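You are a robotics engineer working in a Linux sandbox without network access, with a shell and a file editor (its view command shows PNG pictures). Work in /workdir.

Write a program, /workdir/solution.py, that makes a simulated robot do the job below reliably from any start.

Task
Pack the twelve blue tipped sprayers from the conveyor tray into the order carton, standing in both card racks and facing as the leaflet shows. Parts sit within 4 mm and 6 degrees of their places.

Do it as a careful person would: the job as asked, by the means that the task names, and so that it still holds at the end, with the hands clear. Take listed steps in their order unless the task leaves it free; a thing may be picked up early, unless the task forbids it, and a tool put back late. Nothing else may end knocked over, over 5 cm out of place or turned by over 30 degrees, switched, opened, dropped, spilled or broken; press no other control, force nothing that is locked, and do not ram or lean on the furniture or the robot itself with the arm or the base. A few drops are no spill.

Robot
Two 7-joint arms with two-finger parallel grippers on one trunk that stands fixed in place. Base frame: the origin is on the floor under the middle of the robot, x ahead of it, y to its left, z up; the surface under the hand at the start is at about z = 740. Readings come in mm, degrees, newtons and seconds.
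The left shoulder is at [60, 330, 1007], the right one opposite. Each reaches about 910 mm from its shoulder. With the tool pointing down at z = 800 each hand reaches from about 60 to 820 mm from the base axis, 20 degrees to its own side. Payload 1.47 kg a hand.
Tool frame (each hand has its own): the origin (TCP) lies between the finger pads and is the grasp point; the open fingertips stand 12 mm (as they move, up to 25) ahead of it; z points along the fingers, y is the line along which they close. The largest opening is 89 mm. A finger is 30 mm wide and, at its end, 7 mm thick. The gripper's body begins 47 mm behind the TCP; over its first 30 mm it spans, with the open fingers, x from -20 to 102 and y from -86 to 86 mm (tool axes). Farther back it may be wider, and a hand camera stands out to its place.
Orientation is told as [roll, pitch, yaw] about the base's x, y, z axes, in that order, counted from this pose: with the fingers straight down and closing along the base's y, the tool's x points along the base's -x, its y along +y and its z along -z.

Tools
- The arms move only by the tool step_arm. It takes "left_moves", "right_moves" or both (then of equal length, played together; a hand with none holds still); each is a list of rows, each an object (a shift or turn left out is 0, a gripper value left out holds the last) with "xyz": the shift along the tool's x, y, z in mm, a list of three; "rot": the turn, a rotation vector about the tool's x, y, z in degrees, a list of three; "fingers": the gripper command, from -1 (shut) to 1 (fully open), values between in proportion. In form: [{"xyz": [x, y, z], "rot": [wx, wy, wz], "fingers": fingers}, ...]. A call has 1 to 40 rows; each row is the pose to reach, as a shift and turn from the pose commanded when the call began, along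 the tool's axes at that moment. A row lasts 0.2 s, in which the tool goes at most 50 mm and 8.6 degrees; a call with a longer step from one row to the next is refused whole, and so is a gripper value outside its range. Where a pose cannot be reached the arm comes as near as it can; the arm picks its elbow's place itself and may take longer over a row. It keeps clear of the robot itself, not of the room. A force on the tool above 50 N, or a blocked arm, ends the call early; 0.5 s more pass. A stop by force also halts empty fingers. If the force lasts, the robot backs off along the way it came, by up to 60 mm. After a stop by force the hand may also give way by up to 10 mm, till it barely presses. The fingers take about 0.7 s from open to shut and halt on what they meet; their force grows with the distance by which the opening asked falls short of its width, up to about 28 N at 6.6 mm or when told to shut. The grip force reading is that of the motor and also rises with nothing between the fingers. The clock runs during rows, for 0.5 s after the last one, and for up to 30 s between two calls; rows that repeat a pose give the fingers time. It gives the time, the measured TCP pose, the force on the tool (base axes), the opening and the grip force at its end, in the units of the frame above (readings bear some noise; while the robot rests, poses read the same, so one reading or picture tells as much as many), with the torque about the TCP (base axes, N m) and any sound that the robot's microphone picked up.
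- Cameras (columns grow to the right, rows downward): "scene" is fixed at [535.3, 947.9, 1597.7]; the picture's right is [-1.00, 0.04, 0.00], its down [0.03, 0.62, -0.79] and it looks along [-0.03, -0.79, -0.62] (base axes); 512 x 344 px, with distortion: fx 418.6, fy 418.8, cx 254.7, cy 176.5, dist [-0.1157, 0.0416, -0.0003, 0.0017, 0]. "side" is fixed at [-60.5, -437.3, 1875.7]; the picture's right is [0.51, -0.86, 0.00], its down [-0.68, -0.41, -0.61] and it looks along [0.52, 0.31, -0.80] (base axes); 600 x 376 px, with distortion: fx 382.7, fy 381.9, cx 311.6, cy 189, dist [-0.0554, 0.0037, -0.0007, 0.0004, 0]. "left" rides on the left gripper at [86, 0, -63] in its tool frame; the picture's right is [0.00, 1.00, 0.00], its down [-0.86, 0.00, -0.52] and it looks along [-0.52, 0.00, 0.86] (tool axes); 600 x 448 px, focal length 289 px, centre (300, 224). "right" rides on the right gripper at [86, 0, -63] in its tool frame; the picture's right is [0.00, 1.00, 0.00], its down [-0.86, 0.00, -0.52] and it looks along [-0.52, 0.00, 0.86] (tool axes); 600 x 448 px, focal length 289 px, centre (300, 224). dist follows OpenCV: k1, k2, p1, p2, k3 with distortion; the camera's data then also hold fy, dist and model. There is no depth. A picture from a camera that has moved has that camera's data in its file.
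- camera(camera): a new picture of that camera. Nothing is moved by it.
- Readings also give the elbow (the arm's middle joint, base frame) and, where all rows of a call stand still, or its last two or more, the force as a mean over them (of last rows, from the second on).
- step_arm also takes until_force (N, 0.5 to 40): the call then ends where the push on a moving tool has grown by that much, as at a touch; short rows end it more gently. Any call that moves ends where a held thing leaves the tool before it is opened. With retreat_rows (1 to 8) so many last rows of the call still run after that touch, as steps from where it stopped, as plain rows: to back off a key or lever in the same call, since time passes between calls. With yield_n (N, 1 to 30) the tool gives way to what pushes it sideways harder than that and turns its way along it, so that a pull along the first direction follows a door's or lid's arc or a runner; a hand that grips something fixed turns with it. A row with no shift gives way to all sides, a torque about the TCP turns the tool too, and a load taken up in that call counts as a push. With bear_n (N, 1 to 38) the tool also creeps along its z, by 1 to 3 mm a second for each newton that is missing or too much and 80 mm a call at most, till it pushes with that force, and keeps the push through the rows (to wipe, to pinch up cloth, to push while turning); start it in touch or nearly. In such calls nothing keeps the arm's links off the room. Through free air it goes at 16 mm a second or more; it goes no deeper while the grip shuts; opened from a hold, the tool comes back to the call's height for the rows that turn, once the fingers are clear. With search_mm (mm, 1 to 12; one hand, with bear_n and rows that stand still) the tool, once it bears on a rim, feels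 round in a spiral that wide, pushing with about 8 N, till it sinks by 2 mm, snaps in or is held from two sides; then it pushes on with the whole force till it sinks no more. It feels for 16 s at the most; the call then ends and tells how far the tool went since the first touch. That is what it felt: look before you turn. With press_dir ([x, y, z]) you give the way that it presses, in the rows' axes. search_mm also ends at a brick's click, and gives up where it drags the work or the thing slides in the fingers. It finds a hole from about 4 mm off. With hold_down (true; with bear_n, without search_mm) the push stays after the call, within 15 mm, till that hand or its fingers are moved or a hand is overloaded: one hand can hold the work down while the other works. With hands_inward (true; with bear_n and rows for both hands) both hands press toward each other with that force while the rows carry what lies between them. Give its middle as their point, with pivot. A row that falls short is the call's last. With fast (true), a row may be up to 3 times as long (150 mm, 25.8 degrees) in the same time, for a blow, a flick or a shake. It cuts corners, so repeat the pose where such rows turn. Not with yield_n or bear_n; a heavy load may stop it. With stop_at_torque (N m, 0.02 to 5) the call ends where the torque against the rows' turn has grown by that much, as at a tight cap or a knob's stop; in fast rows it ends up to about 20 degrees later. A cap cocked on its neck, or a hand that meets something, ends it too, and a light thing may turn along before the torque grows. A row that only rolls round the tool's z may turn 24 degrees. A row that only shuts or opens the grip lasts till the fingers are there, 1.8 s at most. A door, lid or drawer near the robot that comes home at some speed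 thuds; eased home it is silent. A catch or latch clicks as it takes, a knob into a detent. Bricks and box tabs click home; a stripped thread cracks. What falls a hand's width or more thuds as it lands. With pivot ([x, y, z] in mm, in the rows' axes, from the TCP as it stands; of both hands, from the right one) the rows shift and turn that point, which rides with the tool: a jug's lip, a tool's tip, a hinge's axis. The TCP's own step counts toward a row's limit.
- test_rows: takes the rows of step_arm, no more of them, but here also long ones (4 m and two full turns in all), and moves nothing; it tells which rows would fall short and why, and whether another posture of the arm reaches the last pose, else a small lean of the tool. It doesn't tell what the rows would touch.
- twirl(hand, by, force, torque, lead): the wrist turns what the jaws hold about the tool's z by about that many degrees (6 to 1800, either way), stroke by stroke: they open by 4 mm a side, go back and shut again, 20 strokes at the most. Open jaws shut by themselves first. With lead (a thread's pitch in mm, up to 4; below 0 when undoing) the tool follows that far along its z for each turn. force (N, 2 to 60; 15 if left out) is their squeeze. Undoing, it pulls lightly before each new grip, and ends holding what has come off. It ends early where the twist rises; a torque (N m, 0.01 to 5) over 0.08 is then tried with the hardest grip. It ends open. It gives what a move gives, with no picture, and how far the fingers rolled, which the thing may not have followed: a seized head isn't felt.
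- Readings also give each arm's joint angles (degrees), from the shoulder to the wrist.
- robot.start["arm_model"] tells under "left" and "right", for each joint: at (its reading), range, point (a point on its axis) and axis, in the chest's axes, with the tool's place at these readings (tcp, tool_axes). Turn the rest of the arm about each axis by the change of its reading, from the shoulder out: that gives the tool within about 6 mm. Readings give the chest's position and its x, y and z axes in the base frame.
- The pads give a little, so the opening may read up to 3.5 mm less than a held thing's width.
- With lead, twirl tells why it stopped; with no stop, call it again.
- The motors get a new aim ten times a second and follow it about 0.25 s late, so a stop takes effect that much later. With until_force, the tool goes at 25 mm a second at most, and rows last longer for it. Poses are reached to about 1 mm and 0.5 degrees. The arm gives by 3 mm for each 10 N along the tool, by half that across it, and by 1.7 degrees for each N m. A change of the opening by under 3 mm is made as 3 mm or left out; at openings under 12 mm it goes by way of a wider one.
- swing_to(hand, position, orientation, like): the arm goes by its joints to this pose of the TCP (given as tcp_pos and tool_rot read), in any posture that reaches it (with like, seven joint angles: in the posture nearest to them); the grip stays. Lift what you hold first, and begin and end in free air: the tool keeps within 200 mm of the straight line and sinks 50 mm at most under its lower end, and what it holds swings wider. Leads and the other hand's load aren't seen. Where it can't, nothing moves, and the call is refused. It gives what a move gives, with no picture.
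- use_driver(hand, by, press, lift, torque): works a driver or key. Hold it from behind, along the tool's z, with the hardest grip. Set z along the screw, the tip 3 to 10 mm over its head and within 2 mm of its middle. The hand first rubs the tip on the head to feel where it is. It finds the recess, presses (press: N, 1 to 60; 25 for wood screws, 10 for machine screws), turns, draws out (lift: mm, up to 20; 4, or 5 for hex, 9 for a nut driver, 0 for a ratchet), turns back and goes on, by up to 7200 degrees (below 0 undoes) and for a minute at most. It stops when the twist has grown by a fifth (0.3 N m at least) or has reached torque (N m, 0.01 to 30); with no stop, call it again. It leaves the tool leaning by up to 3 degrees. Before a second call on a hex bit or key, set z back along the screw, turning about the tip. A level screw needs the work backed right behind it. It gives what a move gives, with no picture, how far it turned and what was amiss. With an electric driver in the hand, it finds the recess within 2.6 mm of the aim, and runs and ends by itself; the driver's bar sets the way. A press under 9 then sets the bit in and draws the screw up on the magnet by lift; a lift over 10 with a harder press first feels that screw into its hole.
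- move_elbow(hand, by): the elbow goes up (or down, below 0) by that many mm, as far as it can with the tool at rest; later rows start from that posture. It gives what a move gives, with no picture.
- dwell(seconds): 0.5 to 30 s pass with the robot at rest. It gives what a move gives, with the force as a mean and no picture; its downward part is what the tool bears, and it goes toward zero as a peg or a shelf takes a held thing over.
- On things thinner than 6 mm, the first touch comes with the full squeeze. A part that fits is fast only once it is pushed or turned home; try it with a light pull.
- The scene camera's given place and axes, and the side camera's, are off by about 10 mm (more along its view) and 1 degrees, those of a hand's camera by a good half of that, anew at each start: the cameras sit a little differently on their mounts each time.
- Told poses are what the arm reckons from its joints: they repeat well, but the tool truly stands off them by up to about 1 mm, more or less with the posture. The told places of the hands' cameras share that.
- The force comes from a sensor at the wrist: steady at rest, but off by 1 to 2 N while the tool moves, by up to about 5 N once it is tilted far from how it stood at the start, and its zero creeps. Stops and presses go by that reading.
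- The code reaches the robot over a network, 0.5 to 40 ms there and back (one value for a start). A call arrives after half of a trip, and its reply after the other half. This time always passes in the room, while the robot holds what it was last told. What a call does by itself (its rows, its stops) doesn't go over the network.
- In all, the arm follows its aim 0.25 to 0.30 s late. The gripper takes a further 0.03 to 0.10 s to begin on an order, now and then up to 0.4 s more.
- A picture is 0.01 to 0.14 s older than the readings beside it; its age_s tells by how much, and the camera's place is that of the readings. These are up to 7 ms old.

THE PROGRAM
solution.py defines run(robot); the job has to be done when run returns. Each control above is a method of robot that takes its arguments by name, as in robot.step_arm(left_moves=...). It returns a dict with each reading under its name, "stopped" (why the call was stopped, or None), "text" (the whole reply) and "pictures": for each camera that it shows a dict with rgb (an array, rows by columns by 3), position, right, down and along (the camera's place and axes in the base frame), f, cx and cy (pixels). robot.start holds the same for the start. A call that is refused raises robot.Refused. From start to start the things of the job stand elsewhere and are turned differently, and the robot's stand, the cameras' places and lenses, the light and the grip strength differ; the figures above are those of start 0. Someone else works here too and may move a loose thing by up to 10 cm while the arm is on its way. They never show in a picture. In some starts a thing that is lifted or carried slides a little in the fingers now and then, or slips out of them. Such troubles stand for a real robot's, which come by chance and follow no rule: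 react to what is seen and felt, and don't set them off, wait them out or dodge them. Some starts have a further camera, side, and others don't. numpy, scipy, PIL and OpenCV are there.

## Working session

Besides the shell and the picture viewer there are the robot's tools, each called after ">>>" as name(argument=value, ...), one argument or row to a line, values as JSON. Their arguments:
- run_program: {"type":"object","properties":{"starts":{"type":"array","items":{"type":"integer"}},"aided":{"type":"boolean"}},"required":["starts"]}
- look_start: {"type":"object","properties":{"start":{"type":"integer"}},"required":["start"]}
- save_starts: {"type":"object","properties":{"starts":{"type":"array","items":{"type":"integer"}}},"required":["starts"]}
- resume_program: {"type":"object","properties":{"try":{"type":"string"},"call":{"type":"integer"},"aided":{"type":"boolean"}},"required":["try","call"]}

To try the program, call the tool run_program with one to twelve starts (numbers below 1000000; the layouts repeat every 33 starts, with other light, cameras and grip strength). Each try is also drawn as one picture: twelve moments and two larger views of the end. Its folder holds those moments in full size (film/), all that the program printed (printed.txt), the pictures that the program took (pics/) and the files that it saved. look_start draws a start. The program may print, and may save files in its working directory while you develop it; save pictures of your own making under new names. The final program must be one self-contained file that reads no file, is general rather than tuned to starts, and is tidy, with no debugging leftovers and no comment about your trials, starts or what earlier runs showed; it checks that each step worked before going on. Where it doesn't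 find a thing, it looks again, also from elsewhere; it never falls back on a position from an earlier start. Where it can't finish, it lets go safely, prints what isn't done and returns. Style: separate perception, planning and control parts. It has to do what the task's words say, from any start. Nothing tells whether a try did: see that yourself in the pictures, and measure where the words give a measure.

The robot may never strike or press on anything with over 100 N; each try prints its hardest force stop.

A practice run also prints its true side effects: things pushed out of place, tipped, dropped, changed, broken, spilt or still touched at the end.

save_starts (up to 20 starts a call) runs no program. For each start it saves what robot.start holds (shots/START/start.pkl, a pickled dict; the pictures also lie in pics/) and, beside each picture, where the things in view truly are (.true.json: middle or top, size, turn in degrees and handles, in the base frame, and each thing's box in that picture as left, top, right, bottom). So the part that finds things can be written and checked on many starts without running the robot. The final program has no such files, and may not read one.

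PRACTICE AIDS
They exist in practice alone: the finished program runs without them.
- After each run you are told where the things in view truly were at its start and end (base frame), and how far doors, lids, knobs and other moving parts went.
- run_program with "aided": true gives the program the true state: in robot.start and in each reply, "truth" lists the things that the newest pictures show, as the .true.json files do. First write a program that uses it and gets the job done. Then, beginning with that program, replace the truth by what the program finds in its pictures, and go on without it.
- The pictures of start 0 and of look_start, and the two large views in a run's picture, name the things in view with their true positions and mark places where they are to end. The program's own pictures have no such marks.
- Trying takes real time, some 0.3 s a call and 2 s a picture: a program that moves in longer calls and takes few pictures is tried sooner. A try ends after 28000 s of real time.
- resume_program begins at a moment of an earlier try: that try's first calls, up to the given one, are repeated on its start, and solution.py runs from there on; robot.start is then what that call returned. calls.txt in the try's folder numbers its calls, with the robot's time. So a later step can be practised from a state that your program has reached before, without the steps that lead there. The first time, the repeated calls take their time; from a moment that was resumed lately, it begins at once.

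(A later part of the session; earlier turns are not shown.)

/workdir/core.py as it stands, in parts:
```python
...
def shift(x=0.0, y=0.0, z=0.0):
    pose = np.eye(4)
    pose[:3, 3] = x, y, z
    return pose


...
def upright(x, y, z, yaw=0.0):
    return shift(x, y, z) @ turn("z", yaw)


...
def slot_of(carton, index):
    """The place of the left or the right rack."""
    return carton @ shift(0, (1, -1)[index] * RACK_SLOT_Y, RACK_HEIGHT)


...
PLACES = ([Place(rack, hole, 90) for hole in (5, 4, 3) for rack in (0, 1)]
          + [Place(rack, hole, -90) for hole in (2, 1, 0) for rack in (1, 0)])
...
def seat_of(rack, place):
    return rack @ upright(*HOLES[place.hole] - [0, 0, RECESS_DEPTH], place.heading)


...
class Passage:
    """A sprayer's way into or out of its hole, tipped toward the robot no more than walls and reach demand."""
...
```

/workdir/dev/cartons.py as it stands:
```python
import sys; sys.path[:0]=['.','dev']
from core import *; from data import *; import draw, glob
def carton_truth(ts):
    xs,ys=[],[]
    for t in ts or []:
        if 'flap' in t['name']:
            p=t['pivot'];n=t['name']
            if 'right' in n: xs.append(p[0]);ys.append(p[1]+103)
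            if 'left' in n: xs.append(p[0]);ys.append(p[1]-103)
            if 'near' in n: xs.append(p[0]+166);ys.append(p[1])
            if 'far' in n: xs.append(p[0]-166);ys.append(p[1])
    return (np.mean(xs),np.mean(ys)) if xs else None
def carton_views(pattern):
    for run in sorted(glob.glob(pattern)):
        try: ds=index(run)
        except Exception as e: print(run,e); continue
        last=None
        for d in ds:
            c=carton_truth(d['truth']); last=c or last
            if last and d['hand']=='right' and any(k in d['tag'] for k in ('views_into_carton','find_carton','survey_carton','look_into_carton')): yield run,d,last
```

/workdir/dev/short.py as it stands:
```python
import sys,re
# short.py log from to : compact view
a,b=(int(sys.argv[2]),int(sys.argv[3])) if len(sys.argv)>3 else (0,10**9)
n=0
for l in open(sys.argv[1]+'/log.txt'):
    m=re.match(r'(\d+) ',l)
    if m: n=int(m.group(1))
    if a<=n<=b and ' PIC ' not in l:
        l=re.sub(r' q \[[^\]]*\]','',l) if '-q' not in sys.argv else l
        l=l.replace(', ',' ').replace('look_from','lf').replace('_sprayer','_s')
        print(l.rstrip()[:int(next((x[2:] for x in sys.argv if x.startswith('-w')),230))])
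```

```bash
cd /workdir && cat src/f_job.py
```

```text
# ======================================================================================
# The job
# ======================================================================================

TABLE_DECK_Z = TABLE_Z + RACK_HEIGHT
CARTON_DECK_Z = CARTON_FLOOR_Z + RACK_HEIGHT


class Packer:
    def __init__(self, robot):
        self.left, self.right = Arm(robot, "left"), Arm(robot, "right")
        self.carton = None
        self.racks = []              # poses of the racks in the carton, left one first
        self.rack_offset = np.eye(4)     # where the hand has to bring a rack against where it is then seen
        self.tray = []               # poses of the sprayers that wait in the tray
        self.seats = {}              # for the places that hold a sprayer, where its seat was found
        self.hole_offsets = collections.defaultdict(list)    # by heading: a hole seen from near against from afar
        self.packed = set()          # places whose sprayer was seen to sit right
        self.lost = False            # a sprayer has slipped out of a hand

    # ---- Looking around -------------------------------------------------------------

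    def calibrate(self, arm, x, y, deck_z):
        for dx, dy, height in ((0, 0, 340), (-30, 20, 320), (10, -20, 380)):
            views = [arm.look_from(pose) for pose in survey_points(arm.hand, x + dx, y + dy, deck_z + height)]
            mount = find_mount(views, deck_z)
            if mount is not None:
                arm.mount = mount
                return
        raise Trouble(f"the {arm.hand} camera could not be calibrated on the racks")

    def find_loose_racks(self, spread=ON_A_LEVEL):
        """The racks that stand on the table, the one nearest to the carton first."""
        for x, y in ((590, -430), (600, -280), (560, -600), (480, -430)):
            view = self.right.look_from(viewpoint("right", x, y, 1190, 60))
            racks = [pose for pose, _ in find_racks(view, TABLE_DECK_Z, spread)
                     if self.carton is None or flat_distance(pose, self.carton) > 120]
            if racks:
                return sorted(racks, key=lambda pose: -pose[1, 3])
        return []

    def find_carton(self):
        for x, y in ((590, -100), (560, -200), (600, 0)):
            view = self.right.look_from(viewpoint("right", x, y, 1220, 60))
            rough = spot_carton(view, shift(x, y), 200, 2)
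            self.carton = fit_carton(self.right.look_from(viewpoint("right", *rough[:2, 3], 1150, 90)), rough)
            if self.carton is not None:
                return
        raise Trouble("the carton was not found")

    def views_into_carton(self):
        """Views from several sides, in each of which the carton has been measured anew."""
        for dx, dy, heading in ((0, -55, 90), (-50, -20, 45), (-30, 0, 0)):
            view = self.right.look_from(viewpoint("right", *self.carton[:2, 3] + [dx, dy], 1175, heading))
            carton = fit_carton(view, self.carton)
            if carton is not None:
                self.carton = carton
                yield view

    def look_around(self):
        self.left.go_home()
        self.right.go_home()
        racks = self.find_loose_racks((8, 8, 8, 1, 1, 3))
        if not racks:
            raise Trouble("no rack was found on the table")
        self.calibrate(self.right, *np.mean([pose[:2, 3] for pose in racks], axis=0), TABLE_DECK_Z)
        self.find_carton()

    # ---- Racks ----------------------------------------------------------------------

    def count_racks(self, expected, reckoned=None):
        """Measures the racks that stand in the carton. `reckoned` is where the hand has just left one."""
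        self.racks = []
        for view in self.views_into_carton():
            racks = [pose for pose, _ in find_racks(view, CARTON_DECK_Z) if flat_distance(pose, self.carton) < 70]
            self.racks = max(self.racks, sorted(racks, key=lambda pose: -pose[1, 3]), key=len)
            if len(racks) >= expected:
                break
        for rack in self.racks:
            if reckoned is not None and flat_distance(rack, reckoned) < 4:
                self.rack_offset = shift(reckoned[0, 3] - rack[0, 3])

    def take_rack(self, rack, goals):
        """Grips a rack on the table by its tab, following it if it is moved meanwhile."""
        arm = self.right
        for _ in range(5):
            grip, tilt = plan_rack_grip(rack, TAB_GRIP_HEIGHT, goals)
            view = arm.look_from(within_reach("right", shift(0, 0, 115) @ rack_grip(rack, grip, tilt)), opening=40)
            seen = [pose for pose, _ in find_racks(view, TABLE_DECK_Z) if flat_distance(pose, rack) < 125]
            if not seen:
                raise Trouble("a rack is no longer where it was")
            former, rack = rack, min(seen, key=lambda pose: flat_distance(pose, rack))
            if (gap(former, rack) > (4, 3)).any():
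                continue
            tool = rack_grip(rack, grip, tilt)
            if (rack_is_at(arm.look_from(shift(0, 0, 45) @ tool, step=20), rack) and not arm.feel(tool)
                    and rack_is_at(arm.look(), rack) and arm.seize(inverse(grip), TAB_WIDTHS)):
                return
            arm.rise(tool[2, 3] + 45, step=15)
        raise Trouble("a rack could not be gripped")

    def check_rack_grip(self):
        arm = self.right
        view = arm.look()
        pose = fit_held_rack(view, view.tool @ arm.held)
        if pose is not None:
            arm.held = inverse(view.tool) @ pose

    def lower_rack(self, slot, entry):
        """Lowers the held rack into the carton beside its slot, moves it over and sets it down."""
        arm = self.right

        def tool(x, y, height):
            return self.rack_offset @ slot @ shift(x, y, height) @ inverse(arm.held)

        arm.move(shift(0, 0, 40) @ arm.aim, step=15)
        arm.rise(tool(0, 0, RACK_CARRY_HEIGHT)[2, 3], step=25)
        for x in (0, 0, 2.5, -2.5):
            arm.move(tool(x, entry, RACK_CARRY_HEIGHT), step=30)
            self.check_rack_grip()
            arm.move(tool(x, entry, 156))
            if not arm.feel(tool(x, entry, 130), step=3):
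                break
        else:
            raise Trouble("a rack does not go into the carton")
        if abs(entry) > 10:
            arm.feel(tool(0, entry, 16))
        arm.feel(tool(0, 0, 16 if abs(entry) > 10 else 130))
        arm.feel(tool(0, 0, 16))
        self.check_rack_grip()
        arm.feel(tool(0, 0, 7), step=2)
        arm.touch(tool(0, 0, -1), step=2)
        if (arm.pose @ arm.held)[2, 3] > CARTON_DECK_Z + 6:
            raise Trouble("a rack does not go down to the carton's floor")
        return self.release_rack(arm.held, 24)

    def release_rack(self, held, opening):
        """Lets go of a rack that stands. Gives its pose as the hand reckons it."""
        arm = self.right
        reckoned = arm.pose @ held
        arm.set_fingers(opening)
        arm.back_off(45)
        arm.rise(1040)
        return reckoned

    def shift_rack(self, rack, slot):
        """Nips the tab of a rack that stands in the carton, and slides it to its slot."""
        arm = self.right
        rack, slot = self.rack_offset @ rack, self.rack_offset @ slot
        grip, tilt = plan_rack_grip(rack, TAB_NIP_HEIGHT, [slot])
        tool = rack_grip(rack, grip, tilt)
        arm.move(within_reach("right", shift(0, 0, 80) @ tool), shift(0, 0, 30) @ tool, opening=14)
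        if arm.feel(tool) or not arm.seize(inverse(grip), TAB_WIDTHS):
            raise Trouble("a rack's tab could not be gripped")
        with contextlib.suppress(Trouble):
            arm.lift(2.5)
            arm.feel(shift(0, 0, 2.5) @ slot @ grip)
            arm.touch(shift(0, 0, -0.5) @ slot @ grip, step=1)
        return self.release_rack(inverse(grip), 14)

    def pack_rack(self, index):
        """Sees to it that a rack stands in this slot, unless one does already."""
        if len(self.racks) <= index:
            slot, entry = slot_of(self.carton, index), (-80, 3)[index]
            if self.right.held is None:
                racks = self.find_loose_racks()
                if not racks:
                    raise Trouble("no rack was found on the table")
                self.take_rack(racks[0], [slot @ shift(0, 0, 16), slot @ shift(0, entry, RACK_CARRY_HEIGHT)])
            self.count_racks(index + 1, self.lower_rack(slot, entry))
        for tolerance in (1.8, 2.2, 2.6, None):
            if len(self.racks) <= index:
                raise Trouble("a rack is not seen in the carton")
            errors = [rack_error(rack, slot_of(self.carton, k)) for k, rack in enumerate(self.racks)]
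            worst = int(np.argmax(errors))
            if tolerance is None or errors[worst] < tolerance:
                break
            self.count_racks(index + 1, self.shift_rack(self.racks[worst], slot_of(self.carton, worst)))
        if errors[worst] > 4:
            raise Trouble("a rack does not stay in its slot")
        self.right.go_home()

    def after_rack_trouble(self):
        """Puts a rack that is still held back, and sees where the racks are now."""
        if self.right.held is not None:
            self.right.lift(max(0.0, 984 - (self.right.pose @ self.right.held)[2, 3]))
            self.right.put_back()
        self.right.rise(1040, step=20)
        self.right.go_home()
        self.count_racks(len(self.racks) + 1)

    # ---- Sprayers -------------------------------------------------------------------

    def find_in_tray(self):
        """The blue tipped sprayers in the tray, those nearest to the robot first."""
        x, y = self.carton[:2, 3] + [0, 320]
        wanted, sprayers = len(PLACES) - len(self.seats) - (self.right.held is not None), []
        for dx, dy in ((-10, 0), (-70, -50), (50, 60), (50, -50), (-70, 60), (0, 180)):
            view = self.left.look_from(viewpoint("left", x + dx, y + dy, 1190, 90))
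            for pose in find_upright_sprayers(view, TRAY_DECK_Z, (x - 250, x + 250), (y - 200, y + 350)):
                if all(flat_distance(pose, other) > 25 for other in sprayers):
                    sprayers.append(pose)
            if len(sprayers) >= wanted:
                break
        nearest = min((pose[0, 3] for pose in sprayers), default=0)
        return sorted(sprayers, key=lambda pose: (round((pose[0, 3] - nearest) / 55), pose[1, 3]))

    def look_at_sprayer(self, arm, seat, fit):
        """Measures the sprayer that stands at or near this seat. Gives None if there is none."""
        tilt = Passage(arm.hand, seat).tilt
        way = []
        if flat_distance(arm.pose, seat) > 60:
            way = [within_reach(arm.hand, shift(0, 0, 150) @ seat @ SPRAYER_GRIP)]
        for back, height in ((0, 85), (15, 110), (-15, 70)):
            above = seat @ shift(-back, 0, height) @ SPRAYER_GRIP
            view = arm.look_from(*way, within_reach(arm.hand, tipped(above, tilt, above[:3, 3])), opening=42)
            pose, share = fit(view, seat)
            if share > GOOD_FIT:
                return pose
            way = []
        return None

    def check_grip(self, arm, view):
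        """Measures the held sprayer anew. Tells whether it has slid in the fingers."""
        seen, share = fit_held_sprayer(view, view.tool @ arm.held)
        if share < GOOD_FIT:
            return False
        former, now = arm.held, inverse(view.tool) @ seen
        # The head is centred between the fingers, so what it seems to be off by is the camera's own error.
        arm.mount = view.mount = shift(-carry(now, HEAD_MIDDLE)[1]) @ view.mount
        arm.held = between_fingers(now)
        return np.linalg.norm(carry(arm.held, TUBE_TIP) - carry(former, TUBE_TIP)) > 1.5

    def grip_sprayer(self, arm, sprayer, seat, play, tilt=0.0):
        """Closes the fingers on a sprayer's head, straightening it over its seat."""
        standing = upright(*carry(sprayer, HEAD_MIDDLE), yaw_of(sprayer)) @ inverse(shift(*HEAD_MIDDLE))
        passage = Passage(arm.hand, upright(*seat[:3, 3], yaw_of(sprayer)), tilt=tilt)
        around = around_head(standing, SPRAYER_GRIP, passage.tilt)
        arm.move(within_reach(arm.hand, around @ shift(0, 0, -42)), around @ shift(0, 0, -30),
                 opening=opening_around_head(passage.tilt, play), step=20)
        if arm.feel(around) and gap(arm.pose, around)[0] > 5:
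            raise Trouble("the fingers do not get around a sprayer")
        across = (inverse(around) @ passage.tool(0))[1, 3]
        if abs(across) > 1:
            arm.touch(around @ shift(0, across, 0), step=2, force=5)
        if not arm.seize(between_fingers(inverse(around) @ sprayer), HEAD_WIDTHS):
            raise Trouble("the fingers did not close on a sprayer's head")
        self.check_grip(arm, arm.look())

    def take_sprayer(self, arm, seat, fit):
        """Draws the sprayer that stands at this seat out of its hole."""
        sprayer = self.look_at_sprayer(arm, seat, fit)
        if sprayer is None:
            raise Trouble("a sprayer is no longer where it was")
        seat = sprayer if tilt_of(sprayer) < 0.1 else upright(*seat[:3, 3], yaw_of(sprayer))
        self.grip_sprayer(arm, sprayer, seat, 6)
        passage = Passage(arm.hand, seat, arm.held)
        arm.move(*(passage.tool(lift) for lift in (10, 40, TUBE_LENGTH + 14)), step=20)
        arm.move(passage.aloft(CARRY_TIP_Z))

    def free_beside(self, place):
        taken = {other[:2] for other in self.seats}
        return [hole for hole in range(len(HOLES)) if abs(hole - place.hole) == 1 and (place.rack, hole) not in taken]

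    def bring_over(self, arm, place):
        """Carries the held sprayer to where the camera sees its hole. Gives the seat."""
        for back, nearer in ((85, 0), (100, 20), (75, -20)):
            behind = shift(-nearer, 0, 0) @ seat_of(self.racks[place.rack], place) @ shift(-back, 0, 0)
            view = arm.look_from(Passage(arm.hand, behind, arm.held).aloft(CARRY_TIP_Z))
            self.check_grip(arm, view)
            rack, seen = refit_rack(view, self.racks[place.rack], place.hole, [place.hole] + self.free_beside(place))
            if place.hole in seen:
                self.racks[place.rack] = rack
                offset = np.median(self.hole_offsets[place.heading][-3:] or [(0, 0)], axis=0)
                return shift(*offset) @ seat_of(rack, place)
        raise Trouble("the next hole is not seen to be free")

    def sight_hole(self, arm, view, place, seat):
        """The seat as measured from close by on the free holes beside it; the sprayer hides its own."""
        sprayer, far = view.tool @ arm.held, seat_of(self.racks[place.rack], place)
        rack, seen = refit_rack(view, shift(*seat[:2, 3] - far[:2, 3]) @ self.racks[place.rack], place.hole,
                                self.free_beside(place), lambda points: behind_sprayer(view, sprayer, points))
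        return seat_of(rack, place) if seen else seat

    def thread_tube(self, arm, place, seat):
        """Lowers the tube through the hole. Gives the seat under the spot where it went in."""
        def passage():
            return Passage(arm.hand, seat @ nudge, arm.held, wall_tilt(place))

        way = [Passage(arm.hand, seat, arm.held).aloft(905)]
        for nudge in [np.eye(4)] * 2 + ring(4, 4) + ring(7, 8):
            for _ in range(3):
                view, way = arm.look_from(*way, passage().tool(TUBE_LENGTH + 18), step=25), []
                if not self.check_grip(arm, view):
                    break
            arm.touch(passage().tool(TUBE_LENGTH + 12), passage().tool(TUBE_LENGTH - 12), step=3, force=2)
            if passage().lift_at(arm.pose) < TUBE_LENGTH - 6:
                return seat @ nudge
            arm.lift(10)
        raise Trouble("a sprayer's tube does not find its hole")

    def set_down(self, arm, place, seat):
        """Lowers the collar into its recess, feeling around if it lands on the deck, and lets go."""
        arm.touch(Passage(arm.hand, seat, arm.held, wall_tilt(place)).tool(14))
        nudges = [np.eye(4)] * 2 + ring(1.4, 4) + ring(2.4, 6) + [np.eye(4)]
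        for nudge in nudges:
            view = arm.look()
            self.check_grip(arm, view)
            seat = self.sight_hole(arm, view, place, seat)
            passage = Passage(arm.hand, seat @ nudge, arm.held, wall_tilt(place))
            arm.touch(passage.tool(9), passage.tool(-0.5), step=2, force=2)
            height = passage.lift_at(arm.pose)
            if height < RECESS_DEPTH / 2 or nudge is nudges[-1] and height < RECESS_DEPTH + 2:
                break
            arm.lift(max(14 - height, 4))
        else:
            raise Trouble("a sprayer does not go down to its seat")
        self.seats[place] = passage.seat
        # A sprayer that is tipped a little rights itself. One that is tipped farther is pushed up first.
        surplus = max(0.0, passage.tilt - WALL_TILT)
        arm.set_fingers(opening_around_head(surplus, 2.0))
        if surplus:
            arm.move(around_head(passage.seated(WALL_TILT), passage.grip, surplus), step=2)
        arm.back_off(28, step=7)

    def put(self, arm, place):
        seat = self.thread_tube(arm, place, self.bring_over(arm, place))
        self.set_down(arm, place, seat)
        far = seat_of(self.racks[place.rack], place)
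        self.hole_offsets[place.heading].append(self.seats[place][:2, 3] - far[:2, 3])

    def settle(self, arm, place):
        """Checks that the sprayer at this place sits right, and sets it anew if it does not."""
        for attempt in range(4):
            seat = self.seats[place]
            sprayer = self.look_at_sprayer(arm, seat, fit_sprayer_in_hole)
            if sprayer is None:
                del self.seats[place]
                self.lost = True
                raise Trouble("a sprayer is not seen in its hole")
            if sits_right(sprayer, seat, 1 + attempt / 8):
                self.packed.add(place)
                return
            if attempt < 3:
                self.grip_sprayer(arm, sprayer, seat, 2.3, wall_tilt(place))
                del self.seats[place]
                arm.lift(10, step=5)
                self.set_down(arm, place, seat)
        raise Trouble("a sprayer does not sit right")

    def load_left_hand(self):
        if self.left.held is None:
            self.tray = self.tray or self.find_in_tray()
            if not self.tray:
                raise Trouble("no blue tipped sprayer is left in the tray")
            self.take_sprayer(self.left, self.tray.pop(0), fit_upright_sprayer)

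    def load_right_hand(self):
        if self.right.held is None:
            if RELAY not in self.seats:
                self.load_left_hand()
                self.put(self.left, RELAY)
            self.left.go_home()
            try:
                self.take_sprayer(self.right, self.seats[RELAY], fit_sprayer_in_hole)
            finally:
                del self.seats[RELAY]

    def pack_sprayer(self, place):
        """Sees to it that a sprayer sits right at this place, going on from wherever things are."""
        arm = self.right if place.heading > 0 else self.left
        if place not in self.seats:
            self.load_right_hand() if arm is self.right else self.load_left_hand()
            self.put(arm, place)
        self.settle(arm, place)
        arm.go_home()

    def after_sprayer_trouble(self, place):
        """Gets the hands clear and sees where the sprayer that was on its way is now."""
        self.clear_hands()
        self.tray = []
        if self.left.held is not None or self.right.held is not None:
            return
        arm = self.right if place.heading > 0 else self.left
        for spot in [place] + [RELAY] * (arm is self.right):
            seat = seat_of(self.racks[spot.rack], spot)
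            if spot not in self.seats and self.look_at_sprayer(arm, seat, fit_sprayer_in_hole) is not None:
                self.seats[spot] = seat
        arm.go_home()

    # ---- The whole ------------------------------------------------------------------

    def clear_hands(self):
        """Draws both hands out of the work and to their waiting places, with what they hold."""
        for arm in sorted((self.left, self.right), key=lambda arm: -gap(HOME[arm.hand][0], arm.pose)[0]):
            if arm.pose[2, 3] < 990:
                arm.back_off(30) if arm.held is None else arm.lift(TUBE_LENGTH + 10)
            arm.go_home()

    def measure_sprayers(self):
        """The packed sprayers' poses against their places in the carton, for those that are seen upright."""
        errors = {}
        for view in self.views_into_carton():
            for place in self.packed - set(errors):
                seat = seat_of(slot_of(self.carton, place.rack), place)
                pose, share = fit_upright_sprayer(view, seat)
                if share > GOOD_FIT:
                    errors[place] = np.append(pose[:2, 3] - seat[:2, 3], wrap(yaw_of(pose) - yaw_of(seat)))
            if len(errors) == len(self.packed):
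                break
        return errors

    def inspect(self):
        """Measures the packed carton from above. Centres a rack that has crept, and unmarks what does not sit right."""
        for attempt in range(3):
            errors = self.measure_sprayers()
            doubtful, moved = self.packed - set(errors), False
            for index in range(len(self.racks)):
                own = {place: error for place, error in errors.items() if place.rack == index}
                if not own:
                    continue
                creep = np.median([error[:2] for error in own.values()], axis=0)
                doubtful |= {place for place, error in own.items()
                             if np.hypot(*error[:2] - creep) > 3.2 or abs(error[2]) > 4.5}
                worst = max(np.hypot(*error[:2]) for error in own.values())
                if attempt < 2 and worst > 2.9 and np.hypot(*creep) > 1.2:
                    slot, moved = slot_of(self.carton, index), True
                    self.shift_rack(shift(*creep) @ slot, slot)
                    for place in own:
                        self.seats[place] = shift(*-creep) @ self.seats[place]
            if not moved:
                break
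        self.packed -= doubtful
        self.right.go_home()

    def insist(self, step, recover, tries):
        """Does a step, getting over what goes wrong in it. Tells whether it was done."""
        for _ in range(tries):
            try:
                step()
                return True
            except Trouble as trouble:
                print("Trouble:", trouble)
            with contextlib.suppress(Trouble):
                recover()
        return False

    def calibrate_left(self):
        self.calibrate(self.left, *self.carton[:2, 3] + [-20, 0], CARTON_DECK_Z)
        self.left.go_home()

    def work(self):
        if not (self.insist(self.look_around, self.clear_hands, 2)
                and all(self.insist(lambda: self.pack_rack(index), self.after_rack_trouble, 6) for index in (0, 1))
                and self.insist(self.calibrate_left, self.clear_hands, 2)):
            return
        for _ in range(2):
            for place in PLACES:
                if place not in self.packed:
                    self.insist(lambda: self.pack_sprayer(place), lambda: self.after_sprayer_trouble(place), 4)
            self.insist(self.inspect, self.clear_hands, 2)
            if len(self.packed) == len(PLACES):
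                return

    def finish(self):
        """Lets go of anything still held, gets the hands clear and tells what is not done."""
        for arm in (self.left, self.right):
            with contextlib.suppress(Trouble):
                if arm.held is not None:
                    arm.put_back()
                arm.go_home()
        missing = [f"{('left', 'right')[index]} rack" for index in range(len(self.racks), 2)]
        missing += [f"sprayer {place.hole + 1} from the near end of the {('left', 'right')[place.rack]} rack"
                    for place in PLACES if place not in self.packed]
        print("Not done: " + "; ".join(missing) if missing else "Both racks and all twelve sprayers are packed.")


def run(robot):
    packer = Packer(robot)
    try:
        packer.work()
    finally:
        packer.finish()
```

>>> resume_program(
  try="runs/018_start17",
  call=74,
  aided=true,
)

```text
start 17: the program ran to its end; ended at 259 s after 72 calls; force stops 0; side effects: none; picture: runs/019_start17/film.png
truly, at the start (base frame, mm): card rack middle [552.0, -264.0, 809.0], turned -94.0 degrees; blue tipped short sprayer middle [414.0, 339.0, 850.0], turned -94.0 degrees; blue tipped short sprayer middle [470.0, 339.0, 850.0], turned -87.0 degrees; blue tipped short sprayer middle [580.0, 339.0, 850.0], turned -91.0 degrees; blue tipped short sprayer middle [635.0, 339.0, 850.0], turned -93.0 degrees; blue tipped short sprayer middle [470.0, 252.0, 850.0], turned -88.0 degrees; blue tipped short sprayer middle [525.0, 252.0, 850.0], turned -90.0 degrees; card rack middle [518.0, -498.0, 809.0], turned 75.0 degrees; blue tipped short sprayer middle [580.0, 252.0, 850.0], turned -92.0 degrees; blue tipped short sprayer middle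 [634.0, 252.0, 850.0], turned -94.0 degrees; blue tipped short sprayer middle [415.0, 165.0, 850.0], turned -87.0 degrees; blue tipped short sprayer middle [470.0, 165.0, 850.0], turned -89.0 degrees; blue tipped short sprayer middle [525.0, 165.0, 850.0], turned -91.0 degrees; blue tipped short sprayer middle [636.0, 165.0, 850.0], turned -86.0 degrees; green tipped short sprayer middle [416.0, 252.0, 850.0], turned -86.0 degrees; red tipped short sprayer middle [525.0, 339.0, 850.0], turned -89.0 degrees
truly, at the end (base frame, mm): card rack middle [536.0, -2.0, 815.0], turned -90.0 degrees; blue tipped short sprayer middle [414.0, 339.0, 850.0], turned -94.0 degrees; blue tipped short sprayer middle [470.0, 339.0, 850.0], turned -87.0 degrees; blue tipped short sprayer middle [580.0, 339.0, 850.0], turned -91.0 degrees; blue tipped short sprayer middle [635.0, 339.0, 850.0], turned -93.0 degrees; blue tipped short sprayer middle [470.0, 252.0, 850.0], turned -88.0 degrees; blue tipped short sprayer middle [525.0, 252.0, 850.0], turned -90.0 degrees; card rack middle [536.0, -99.0, 815.0], turned 90.0 degrees; blue tipped short sprayer middle [580.0, 252.0, 850.0], turned -92.0 degrees; blue tipped short sprayer middle [634.0, 252.0, 850.0], turned -94.0 degrees; blue tipped short sprayer middle [415.0, 165.0, 850.0], turned -87.0 degrees; blue tipped short sprayer middle [470.0, 165.0, 850.0], turned -89.0 degrees; blue tipped short sprayer middle [525.0, 165.0, 850.0], turned -91.0 degrees; blue tipped short sprayer middle [638.0, 165.0, 850.0], turned -90.0 degrees; red tipped short sprayer middle [580.0, 165.0, 850.0], turned -93.0 degrees; grey conveyor tray middle [525.0, 252.0, 818.0], turned -90.0 degrees
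truly, parts that move: order carton right flap turns from -90 (shut) to 172 (open) degrees: 172 at the start, 172 to 172 on the way, 172 at the end; order carton left flap turns from -90 (shut) to 172 (open) degrees: 172 at the start, 172 to 172 on the way, 172 at the end; order carton far flap turns from -90 (shut) to 172 (open) degrees: 172 at the start, 172 to 172 on the way, 172 at the end
```

```bash
cd /workdir && grep -E "^X|Trace|Error|TROUBLE" runs/019_start17/log.txt | cut -c1-250
```

```text
XA d 2 hit True x 2.699999999999932 z 907.8 [-0.4, 0.4, 0.6] 30.1
XA d 4 hit True x 4.099999999999909 z 908.1 [-0.4, 0.4, 0.9] 30.1
XA d 6 hit True x 6.399999999999977 z 906.2 [-0.3, 0.8, -0.3] 30.1
XA d 8 hit True x 7.599999999999909 z 902.1 [-0.5, 0.2, 0.8] 30.1
XA d 10 hit True x 10.199999999999932 z 900.1 [-0.3, 0.3, 0.8] 30.1
XA d 12 hit True x 12.0 z 900.0 [-0.1, 0.2, 0.8] 30.1
XA d 14 hit True x 14.299999999999955 z 866.7 [-0.6, 0.1, 0.0] 30.1
XA d 17 hit True x 17.199999999999932 z 863.9 [-0.7, 0.3, -0.1] 30.1
XA d 20 hit True x 19.59999999999991 z 861.5 [0.0, 0.1, 0.1] 30.1
XA d 24 hit True x 23.799999999999955 z 856.5 [-1.3, 0.2, 0.6] 29.6
XB op 3.5 hit True z 24.799999999999955 [-0.8, 0.9, 0.5]
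XB op 14.1 hit True z 26.0 [0.0, 0.4, 0.8]
XB op 32.0 hit True z 26.899999999999977 [-0.4, 0.3, 1.1]
XB op 44.0 hit True z 28.899999999999977 [0.0, -0.2, 0.3]
XC d 18 hit False x 17.7490092441692 z 55.22261285639047 [0.0, 0.3, -0.2] {'name': 'blue tipped short sprayer', 'centre': [636.0, 165.0, 850.0], 'size': [76.0, 31.0, 125.0], 'yaw': -86.0, 'tilt': 0, 'foot_top_z': [788.0, 913.0]}
XC d 17 hit False x 16.632626439334445 z 54.758647017949784 [-0.2, 0.4, -0.2] {'name': 'blue tipped short sprayer', 'centre': [636.0, 165.0, 850.0], 'size': [76.0, 31.0, 125.0], 'yaw': -86.0, 'tilt': 0, 'foot_top_z': [788.0, 913.0]}
XC d 16 hit False x 15.91783110505628 z 55.06130185379618 [0.0, 0.3, 0.0] {'name': 'blue tipped short sprayer', 'centre': [636.0, 165.0, 850.0], 'size': [76.0, 31.0, 125.0], 'yaw': -87.0, 'tilt': 0, 'foot_top_z': [788.0, 913.0]}
XC d 15 hit False x 15.147933616240266 z 54.548221889785395 [-0.2, 0.2, -0.1] {'name': 'blue tipped short sprayer', 'centre': [636.0, 165.0, 850.0], 'size': [76.0, 31.0, 125.0], 'yaw': -88.0, 'tilt': 0, 'foot_top_z': [788.0, 913.0]}
XC d 14 hit False x 14.156472709064474 z 54.63705212021989 [-0.2, -0.1, -0.1] {'name': 'blue tipped short sprayer', 'centre': [637.0, 165.0, 850.0], 'size': [76.0, 31.0, 125.0], 'yaw': -90.0, 'tilt': 0, 'foot_top_z': [788.0, 913.0]}
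XC d 13 hit False x 12.776661733366836 z 54.93392290325505 [0.0, -0.1, -0.2] {'name': 'blue tipped short sprayer', 'centre': [638.0, 165.0, 850.0], 'size': [76.0, 31.0, 125.0], 'yaw': -90.0, 'tilt': 0, 'foot_top_z': [788.0, 913.0]}
```

```bash
cd /workdir
cat dev/s.sh; grep -nE "TROUBLE|measured" runs/018_start9/log.txt | cut -c1-420 | head -20; grep -nE "measured" runs/018_start17/log.txt | cut -c1-420 | head -2
python - <<'EOF'
from core import *
for cx,cy in ((535,-50),(585,-100),(635,0),(685,0),(685,-50),(685,-150),(685,-200)):
    c=shift(cx,cy,746); out=[]
    for p in PLACES:
        out.append(Passage('right' if p.heading>0 else 'left', seat_of(slot_of(c,p.rack),p)).tilt)
    tr=[Passage('left',upright(cx-10+dx,cy+310+dy,850,-90)).tilt for dx in (55,110) for dy in (-87,87)]
    print(cx,cy,[float(o) for o in out],[float(o) for o in tr])
EOF
```

```text
#!/bin/bash
r=$1; shift
python dev/short.py runs/$r "$@" | grep -v -E "^        \[" | sed 's/stopped in row/sr/; s/(left hand)//; s/(right hand)//; s/; ~ the tool got//'
41:33 t45 r move<rise<lower_rack 8 [684.7, -343.2, 1028.3] [-0.1, -0.1, -98.3] F [-0.2, 0.4, -0.2] op 0.0 q [6, 33, -11, 62, 6, 86, -86] heard: thud stopped in row 8 (right hand): the held thing left the tool; the commanded pose is now the measured one
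42:TROUBLE Dropped something slipped out of the right hand ['check_hold', 'move', 'rise', 'lower_rack']
348:TROUBLE Trouble the fingers do not get around a sprayer ['grip_sprayer', 'settle', 'pack_sprayer', '<lambda>']
371:TROUBLE Trouble the fingers do not get around a sprayer ['grip_sprayer', 'settle', 'pack_sprayer', '<lambda>']
975:TROUBLE Trouble the fingers do not get around a sprayer ['grip_sprayer', 'settle', 'pack_sprayer', '<lambda>']
988:TROUBLE Trouble the fingers do not get around a sprayer ['grip_sprayer', 'settle', 'pack_sprayer', '<lambda>']
998:TROUBLE Trouble the fingers do not get around a sprayer ['grip_sprayer', 'settle', 'pack_sprayer', '<lambda>']
1010:TROUBLE Trouble the fingers do not get around a sprayer ['grip_sprayer', 'settle', 'pack_sprayer', '<lambda>']
1068:    > measured {(0, 0): [0.3, -4.5, -2.8], (0, 1): [1.9, -3.5, 0.3], (0, 2): [1.7, -3.1, -0.4], (0, 3): [2.0, -2.1, 0.1], (0, 4): [2.4, -1.8, -1.1], (0, 5): [1.9, -1.1, -1.2], (1, 1): [-0.0, -2.2, -2.3], (1, 2): [-0.7, -2.5, -0.6], (1, 3): [0.3, -1.3, -0.6], (1, 4): [0.4, -1.5, 0.1], (1, 5): [0.8, -1.3, -0.5]}
1072:TROUBLE Trouble a rack's tab could not be gripped ['shift_rack', 'inspect']
1090:    > measured {(0, 0): [0.8, -4.5, -2.9], (0, 1): [2.1, -3.8, 0.3], (0, 2): [1.8, -2.9, -0.4], (0, 3): [2.2, -2.1, -0.2], (0, 4): [2.4, -2.0, -1.3], (0, 5): [1.8, -1.3, -1.3], (1, 1): [0.2, -2.1, -2.4], (1, 2): [-0.6, -2.2, -0.7], (1, 3): [0.2, -1.4, -0.5], (1, 4): [0.4, -1.4, 0.4], (1, 5): [0.6, -1.1, -0.8]}
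1095:TROUBLE Trouble a rack's tab could not be gripped ['shift_rack', 'inspect']
1107:TROUBLE Trouble the fingers do not get around a sprayer ['grip_sprayer', 'settle', 'pack_sprayer', '<lambda>']
1117:TROUBLE Trouble the fingers do not get around a sprayer ['grip_sprayer', 'settle', 'pack_sprayer', '<lambda>']
1127:TROUBLE Trouble the fingers do not get around a sprayer ['grip_sprayer', 'settle', 'pack_sprayer', '<lambda>']
1138:TROUBLE Trouble the fingers do not get around a sprayer ['grip_sprayer', 'settle', 'pack_sprayer', '<lambda>']
1156:    > measured {(0, 0): [0.6, -4.7, -2.7], (0, 1): [2.0, -3.7, 0.5], (0, 2): [1.7, -3.2, -0.2], (0, 3): [2.5, -2.1, -0.1], (0, 4): [2.3, -2.1, -1.4], (0, 5): [1.7, -1.3, -1.4], (1, 1): [0.0, -2.2, -2.2], (1, 2): [-0.6, -2.2, -0.4], (1, 3): [0.1, -1.4, -0.4], (1, 4): [0.3, -1.5, 0.4], (1, 5): [0.5, -1.4, -0.7]}
1161:TROUBLE Trouble a rack's tab could not be gripped ['shift_rack', 'inspect']
1183:    > measured {(0, 0): [0.6, -4.4, -3.5], (0, 1): [1.9, -3.7, 0.2], (0, 2): [1.5, -2.9, 0.1], (0, 3): [2.4, -1.6, -0.8], (0, 4): [2.2, -1.7, -1.7], (0, 5): [1.6, -0.9, -1.6], (1, 1): [-0.1, -2.0, -2.5], (1, 2): [-0.6, -2.5, -0.9], (1, 3): [-0.1, -1.5, -0.4], (1, 4): [0.1, -1.2, -0.4], (1, 5): [0.5, -1.2, -1.2]}
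1187:TROUBLE Trouble a rack's tab could not be gripped ['shift_rack', 'inspect']
995:    > measured {(0, 0): [0.1, -3.9, -4.0], (0, 1): [2.0, -3.4, -5.1], (0, 2): [0.7, -5.1, 0.2], (0, 3): [1.8, -4.8, -0.1], (0, 4): [1.7, -4.4, 0.1], (0, 5): [2.6, -4.2, -0.9], (1, 0): [0.3, -1.0, -3.8], (1, 1): [1.3, -1.6, -4.8], (1, 2): [-0.4, -2.9, -0.1], (1, 3): [0.1, -2.3, -0.2], (1, 4): [1.6, -2.0, 0.0]}
1019:    > measured {(0, 0): [0.2, -4.0, -4.1], (0, 1): [2.1, -3.5, -5.2], (0, 2): [0.7, -5.5, 0.3], (0, 3): [2.0, -5.0, -0.1], (0, 4): [1.5, -4.4, -0.0], (0, 5): [2.4, -4.3, -1.1], (1, 0): [0.4, -1.1, -3.8], (1, 1): [1.4, -1.7, -4.7], (1, 2): [-0.4, -3.0, 0.0], (1, 3): [0.0, -2.4, -0.3], (1, 4): [1.3, -2.2, -0.1]}
535 -50 [0.0, 0.0, 0.0, 0.0, 0.0, 0.0, 0.0, 0.0, 0.0, 0.0, 0.0, 0.0] [0.0, 0.0, 0.0, 0.0]
585 -100 [0.0, 0.0, 0.0, 0.0, 0.0, 0.0, 0.0, 0.0, 0.0, 0.0, 0.0, 0.0] [0.0, 0.0, 0.0, 0.0]
635 0 [11.0, 3.0, 0.0, 0.0, 0.0, 0.0, 0.0, 0.0, 0.0, 0.0, 0.0, 0.0] [0.0, 0.0, 0.0, 0.5]
685 0 [25.5, 16.0, 11.5, 3.5, 0.0, 0.0, 0.0, 0.0, 0.0, 0.0, 0.0, 0.0] [0.0, 0.0, 5.0, 11.0]
685 -50 [20.0, 13.5, 7.0, 1.5, 0.0, 0.0, 0.0, 0.0, 0.0, 0.0, 0.0, 0.0] [0.0, 0.0, 5.5, 8.5]
685 -150 [13.5, 11.0, 1.5, 0.0, 0.0, 0.0, 2.0, 0.0, 0.0, 0.0, 0.0, 0.0] [0.0, 0.0, 8.0, 5.5]
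685 -200 [11.5, 11.0, 0.0, 0.5, 0.0, 0.0, 13.0, 0.0, 0.0, 0.0, 0.0, 0.0] [0.0, 0.0, 11.5, 5.0]
```

```bash
cd /workdir && python dev/cartons.py 2>/dev/null | head -24; sed -n 325,350p runs/018_start9/log.txt | cut -c1-210
```

```text
208 t322 r move<look_from<thread_tube 9 [789.2, -163.9, 955.5] [13.5, 23.8, -84.4] F [0.2, 0.8, -0.5] op 28.0 q [-14, 58, 48, 51, -19, 65, -78]
209 PIC right look<look_from<thread_tube<put
    > fit_held_sprayer 0.2s [802.8 -158.8 898.0 | -12.4 0.3 90.3] q 0.97 err [ 1.8 -1.8 -0.1] yaw -0.7 tilt 12.4/12 vs expected [-0.1 0.0 -0.1 | -0.0 0.1 0.3]
    > held same [-1.0 0.0 -1.4 | 0.0 -0.4 0.0] dm 0.0 err [ 1.8 -1.8 -0.1] yaw -1.0 tilt 12.4/12
210 t326 r touch<thread_tube<put 14 [795.9, -163.5, 926.0] [12.9, 24.0, -84.6] F [0.2, 0.5, -0.7] op 28.0 q [-13, 61, 47, 50, -19, 63, -78]
211 t328 r touch<set_down<put 10 [803.5, -163.5, 891.0] [13.2, 24.4, -85.0] F [0.2, 0.7, -0.6] op 28.0 q [-14, 66, 49, 49, -22, 61, -78]
212 PIC right look<set_down<put<pack_sprayer
    > fit_held_sprayer 0.2s [817.2 -158.3 833.7 | -12.1 -0.1 89.8] q 0.96 err [ 2.2 -1.3 -0.3] yaw -0.2 tilt 12.1/12 vs expected [-0.1 -0.0 0.1 | -0.0 0.1 0.3]
    > held same [-1.1 0.0 -1.2 | 0.0 -0.2 0.0] dm -0.0 err [ 2.3 -1.3 -0.3] yaw -0.5 tilt 12.1/12
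    > refit_rack 0.0s [687.0 -149.7 820.0 | -0.0 -0.0 -0.2] err [ 1.  -0.7  0. ] yaw -0.2 tilt 0.0/0[4]
    > sight (1, 5, 90) [-0.5 -0.2]
213 t331 r touch<set_down<put 10 [806.2, -163.6, 877.2] [13.2, 24.4, -85.0] F [0.1, 0.7, -0.3] op 28.0 q [-13, 67, 48, 49, -23, 60, -79]
214 t332 r set_fingers<set_down<put 1 [806.2, -164.0, 877.1] [13.2, 24.4, -84.8] F [0.2, 0.4, -0.1] op 34.8 q [-13, 67, 48, 48, -22, 60, -79]
215 t334 r move<set_down<put 6 [812.5, -163.5, 876.2] [13.2, 24.4, -84.7] F [-1.7, 0.8, 0.5] op 34.8 q [-11, 69, 48, 43, -22, 62, -80]
216 t336 r move<back_off<set_down 6 [807.1, -175.3, 901.1] [13.2, 24.4, -84.7] F [0.0, 0.9, 0.1] op 34.8 q [-13, 66, 48, 46, -22, 63, -80]
217 t337 r move<look_from<look_at_sprayer 4 [802.7, -168.6, 959.5] [13.2, 24.4, -84.7] F [0.1, 0.4, -0.3] op 42.0 q [-10, 64, 48, 38, -20, 71, -79]
218 PIC right look<look_from<look_at_sprayer<settle
    > fit_sprayer_in_hole 0.1s [818.4 -158.4 816.0 | -0.0 -0.0 85.2] q 0.76 err [ 1.1 -1.4  0. ] yaw 0.2 tilt 0.0/0
219 t339 r move<grip_sprayer<settle 6 [811.5, -178.2, 899.8] [11.0, 25.2, -90.1] F [0.2, 0.7, 0.0] op 36.0 q [-12, 67, 46, 43, -20, 64, -76]
220 t340 r touch<feel<grip_sprayer 8 [814.0, -173.5, 893.4] [11.6, 25.2, -90.0] F [0.2, 1.3, 1.7] op 36.0 q [-11, 67, 46, 43, -20, 63, -76] stopped in row 5 (right hand): TOUCH; ~ the tool got
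      aim-err [ 1.2  1.1 -0.  -0.5 -0.1 -0.1]
221 t341 r touch<feel<grip_sprayer 11 [814.3, -174.3, 893.5] [11.2, 25.3, -89.7] F [0.0, 1.0, 1.0] op 36.0 q [-10, 68, 46, 40, -20, 65, -77] stopped in row 2 (right hand): TOUCH; ~ the tool got
      aim-err [ 0.5  1.5 -0.4 -0.   0.  -0.3]
TROUBLE Trouble the fingers do not get around a sprayer ['grip_sprayer', 'settle', 'pack_sprayer', '<lambda>']
222 t343 r move<back_off<clear_hands 5 [807.1, -187.3, 919.7] [11.1, 25.4, -89.7] F [0.0, 0.3, -0.3] op 36.0 q [-13, 64, 47, 44, -19, 66, -76]
223 t344 r move<rise<go_home 5 [787.4, -191.3, 1009.9] [11.1, 25.4, -89.7] F [0.3, 0.5, -0.3] op 36.0 q [-13, 57, 47, 41, -17, 75, -75]
```

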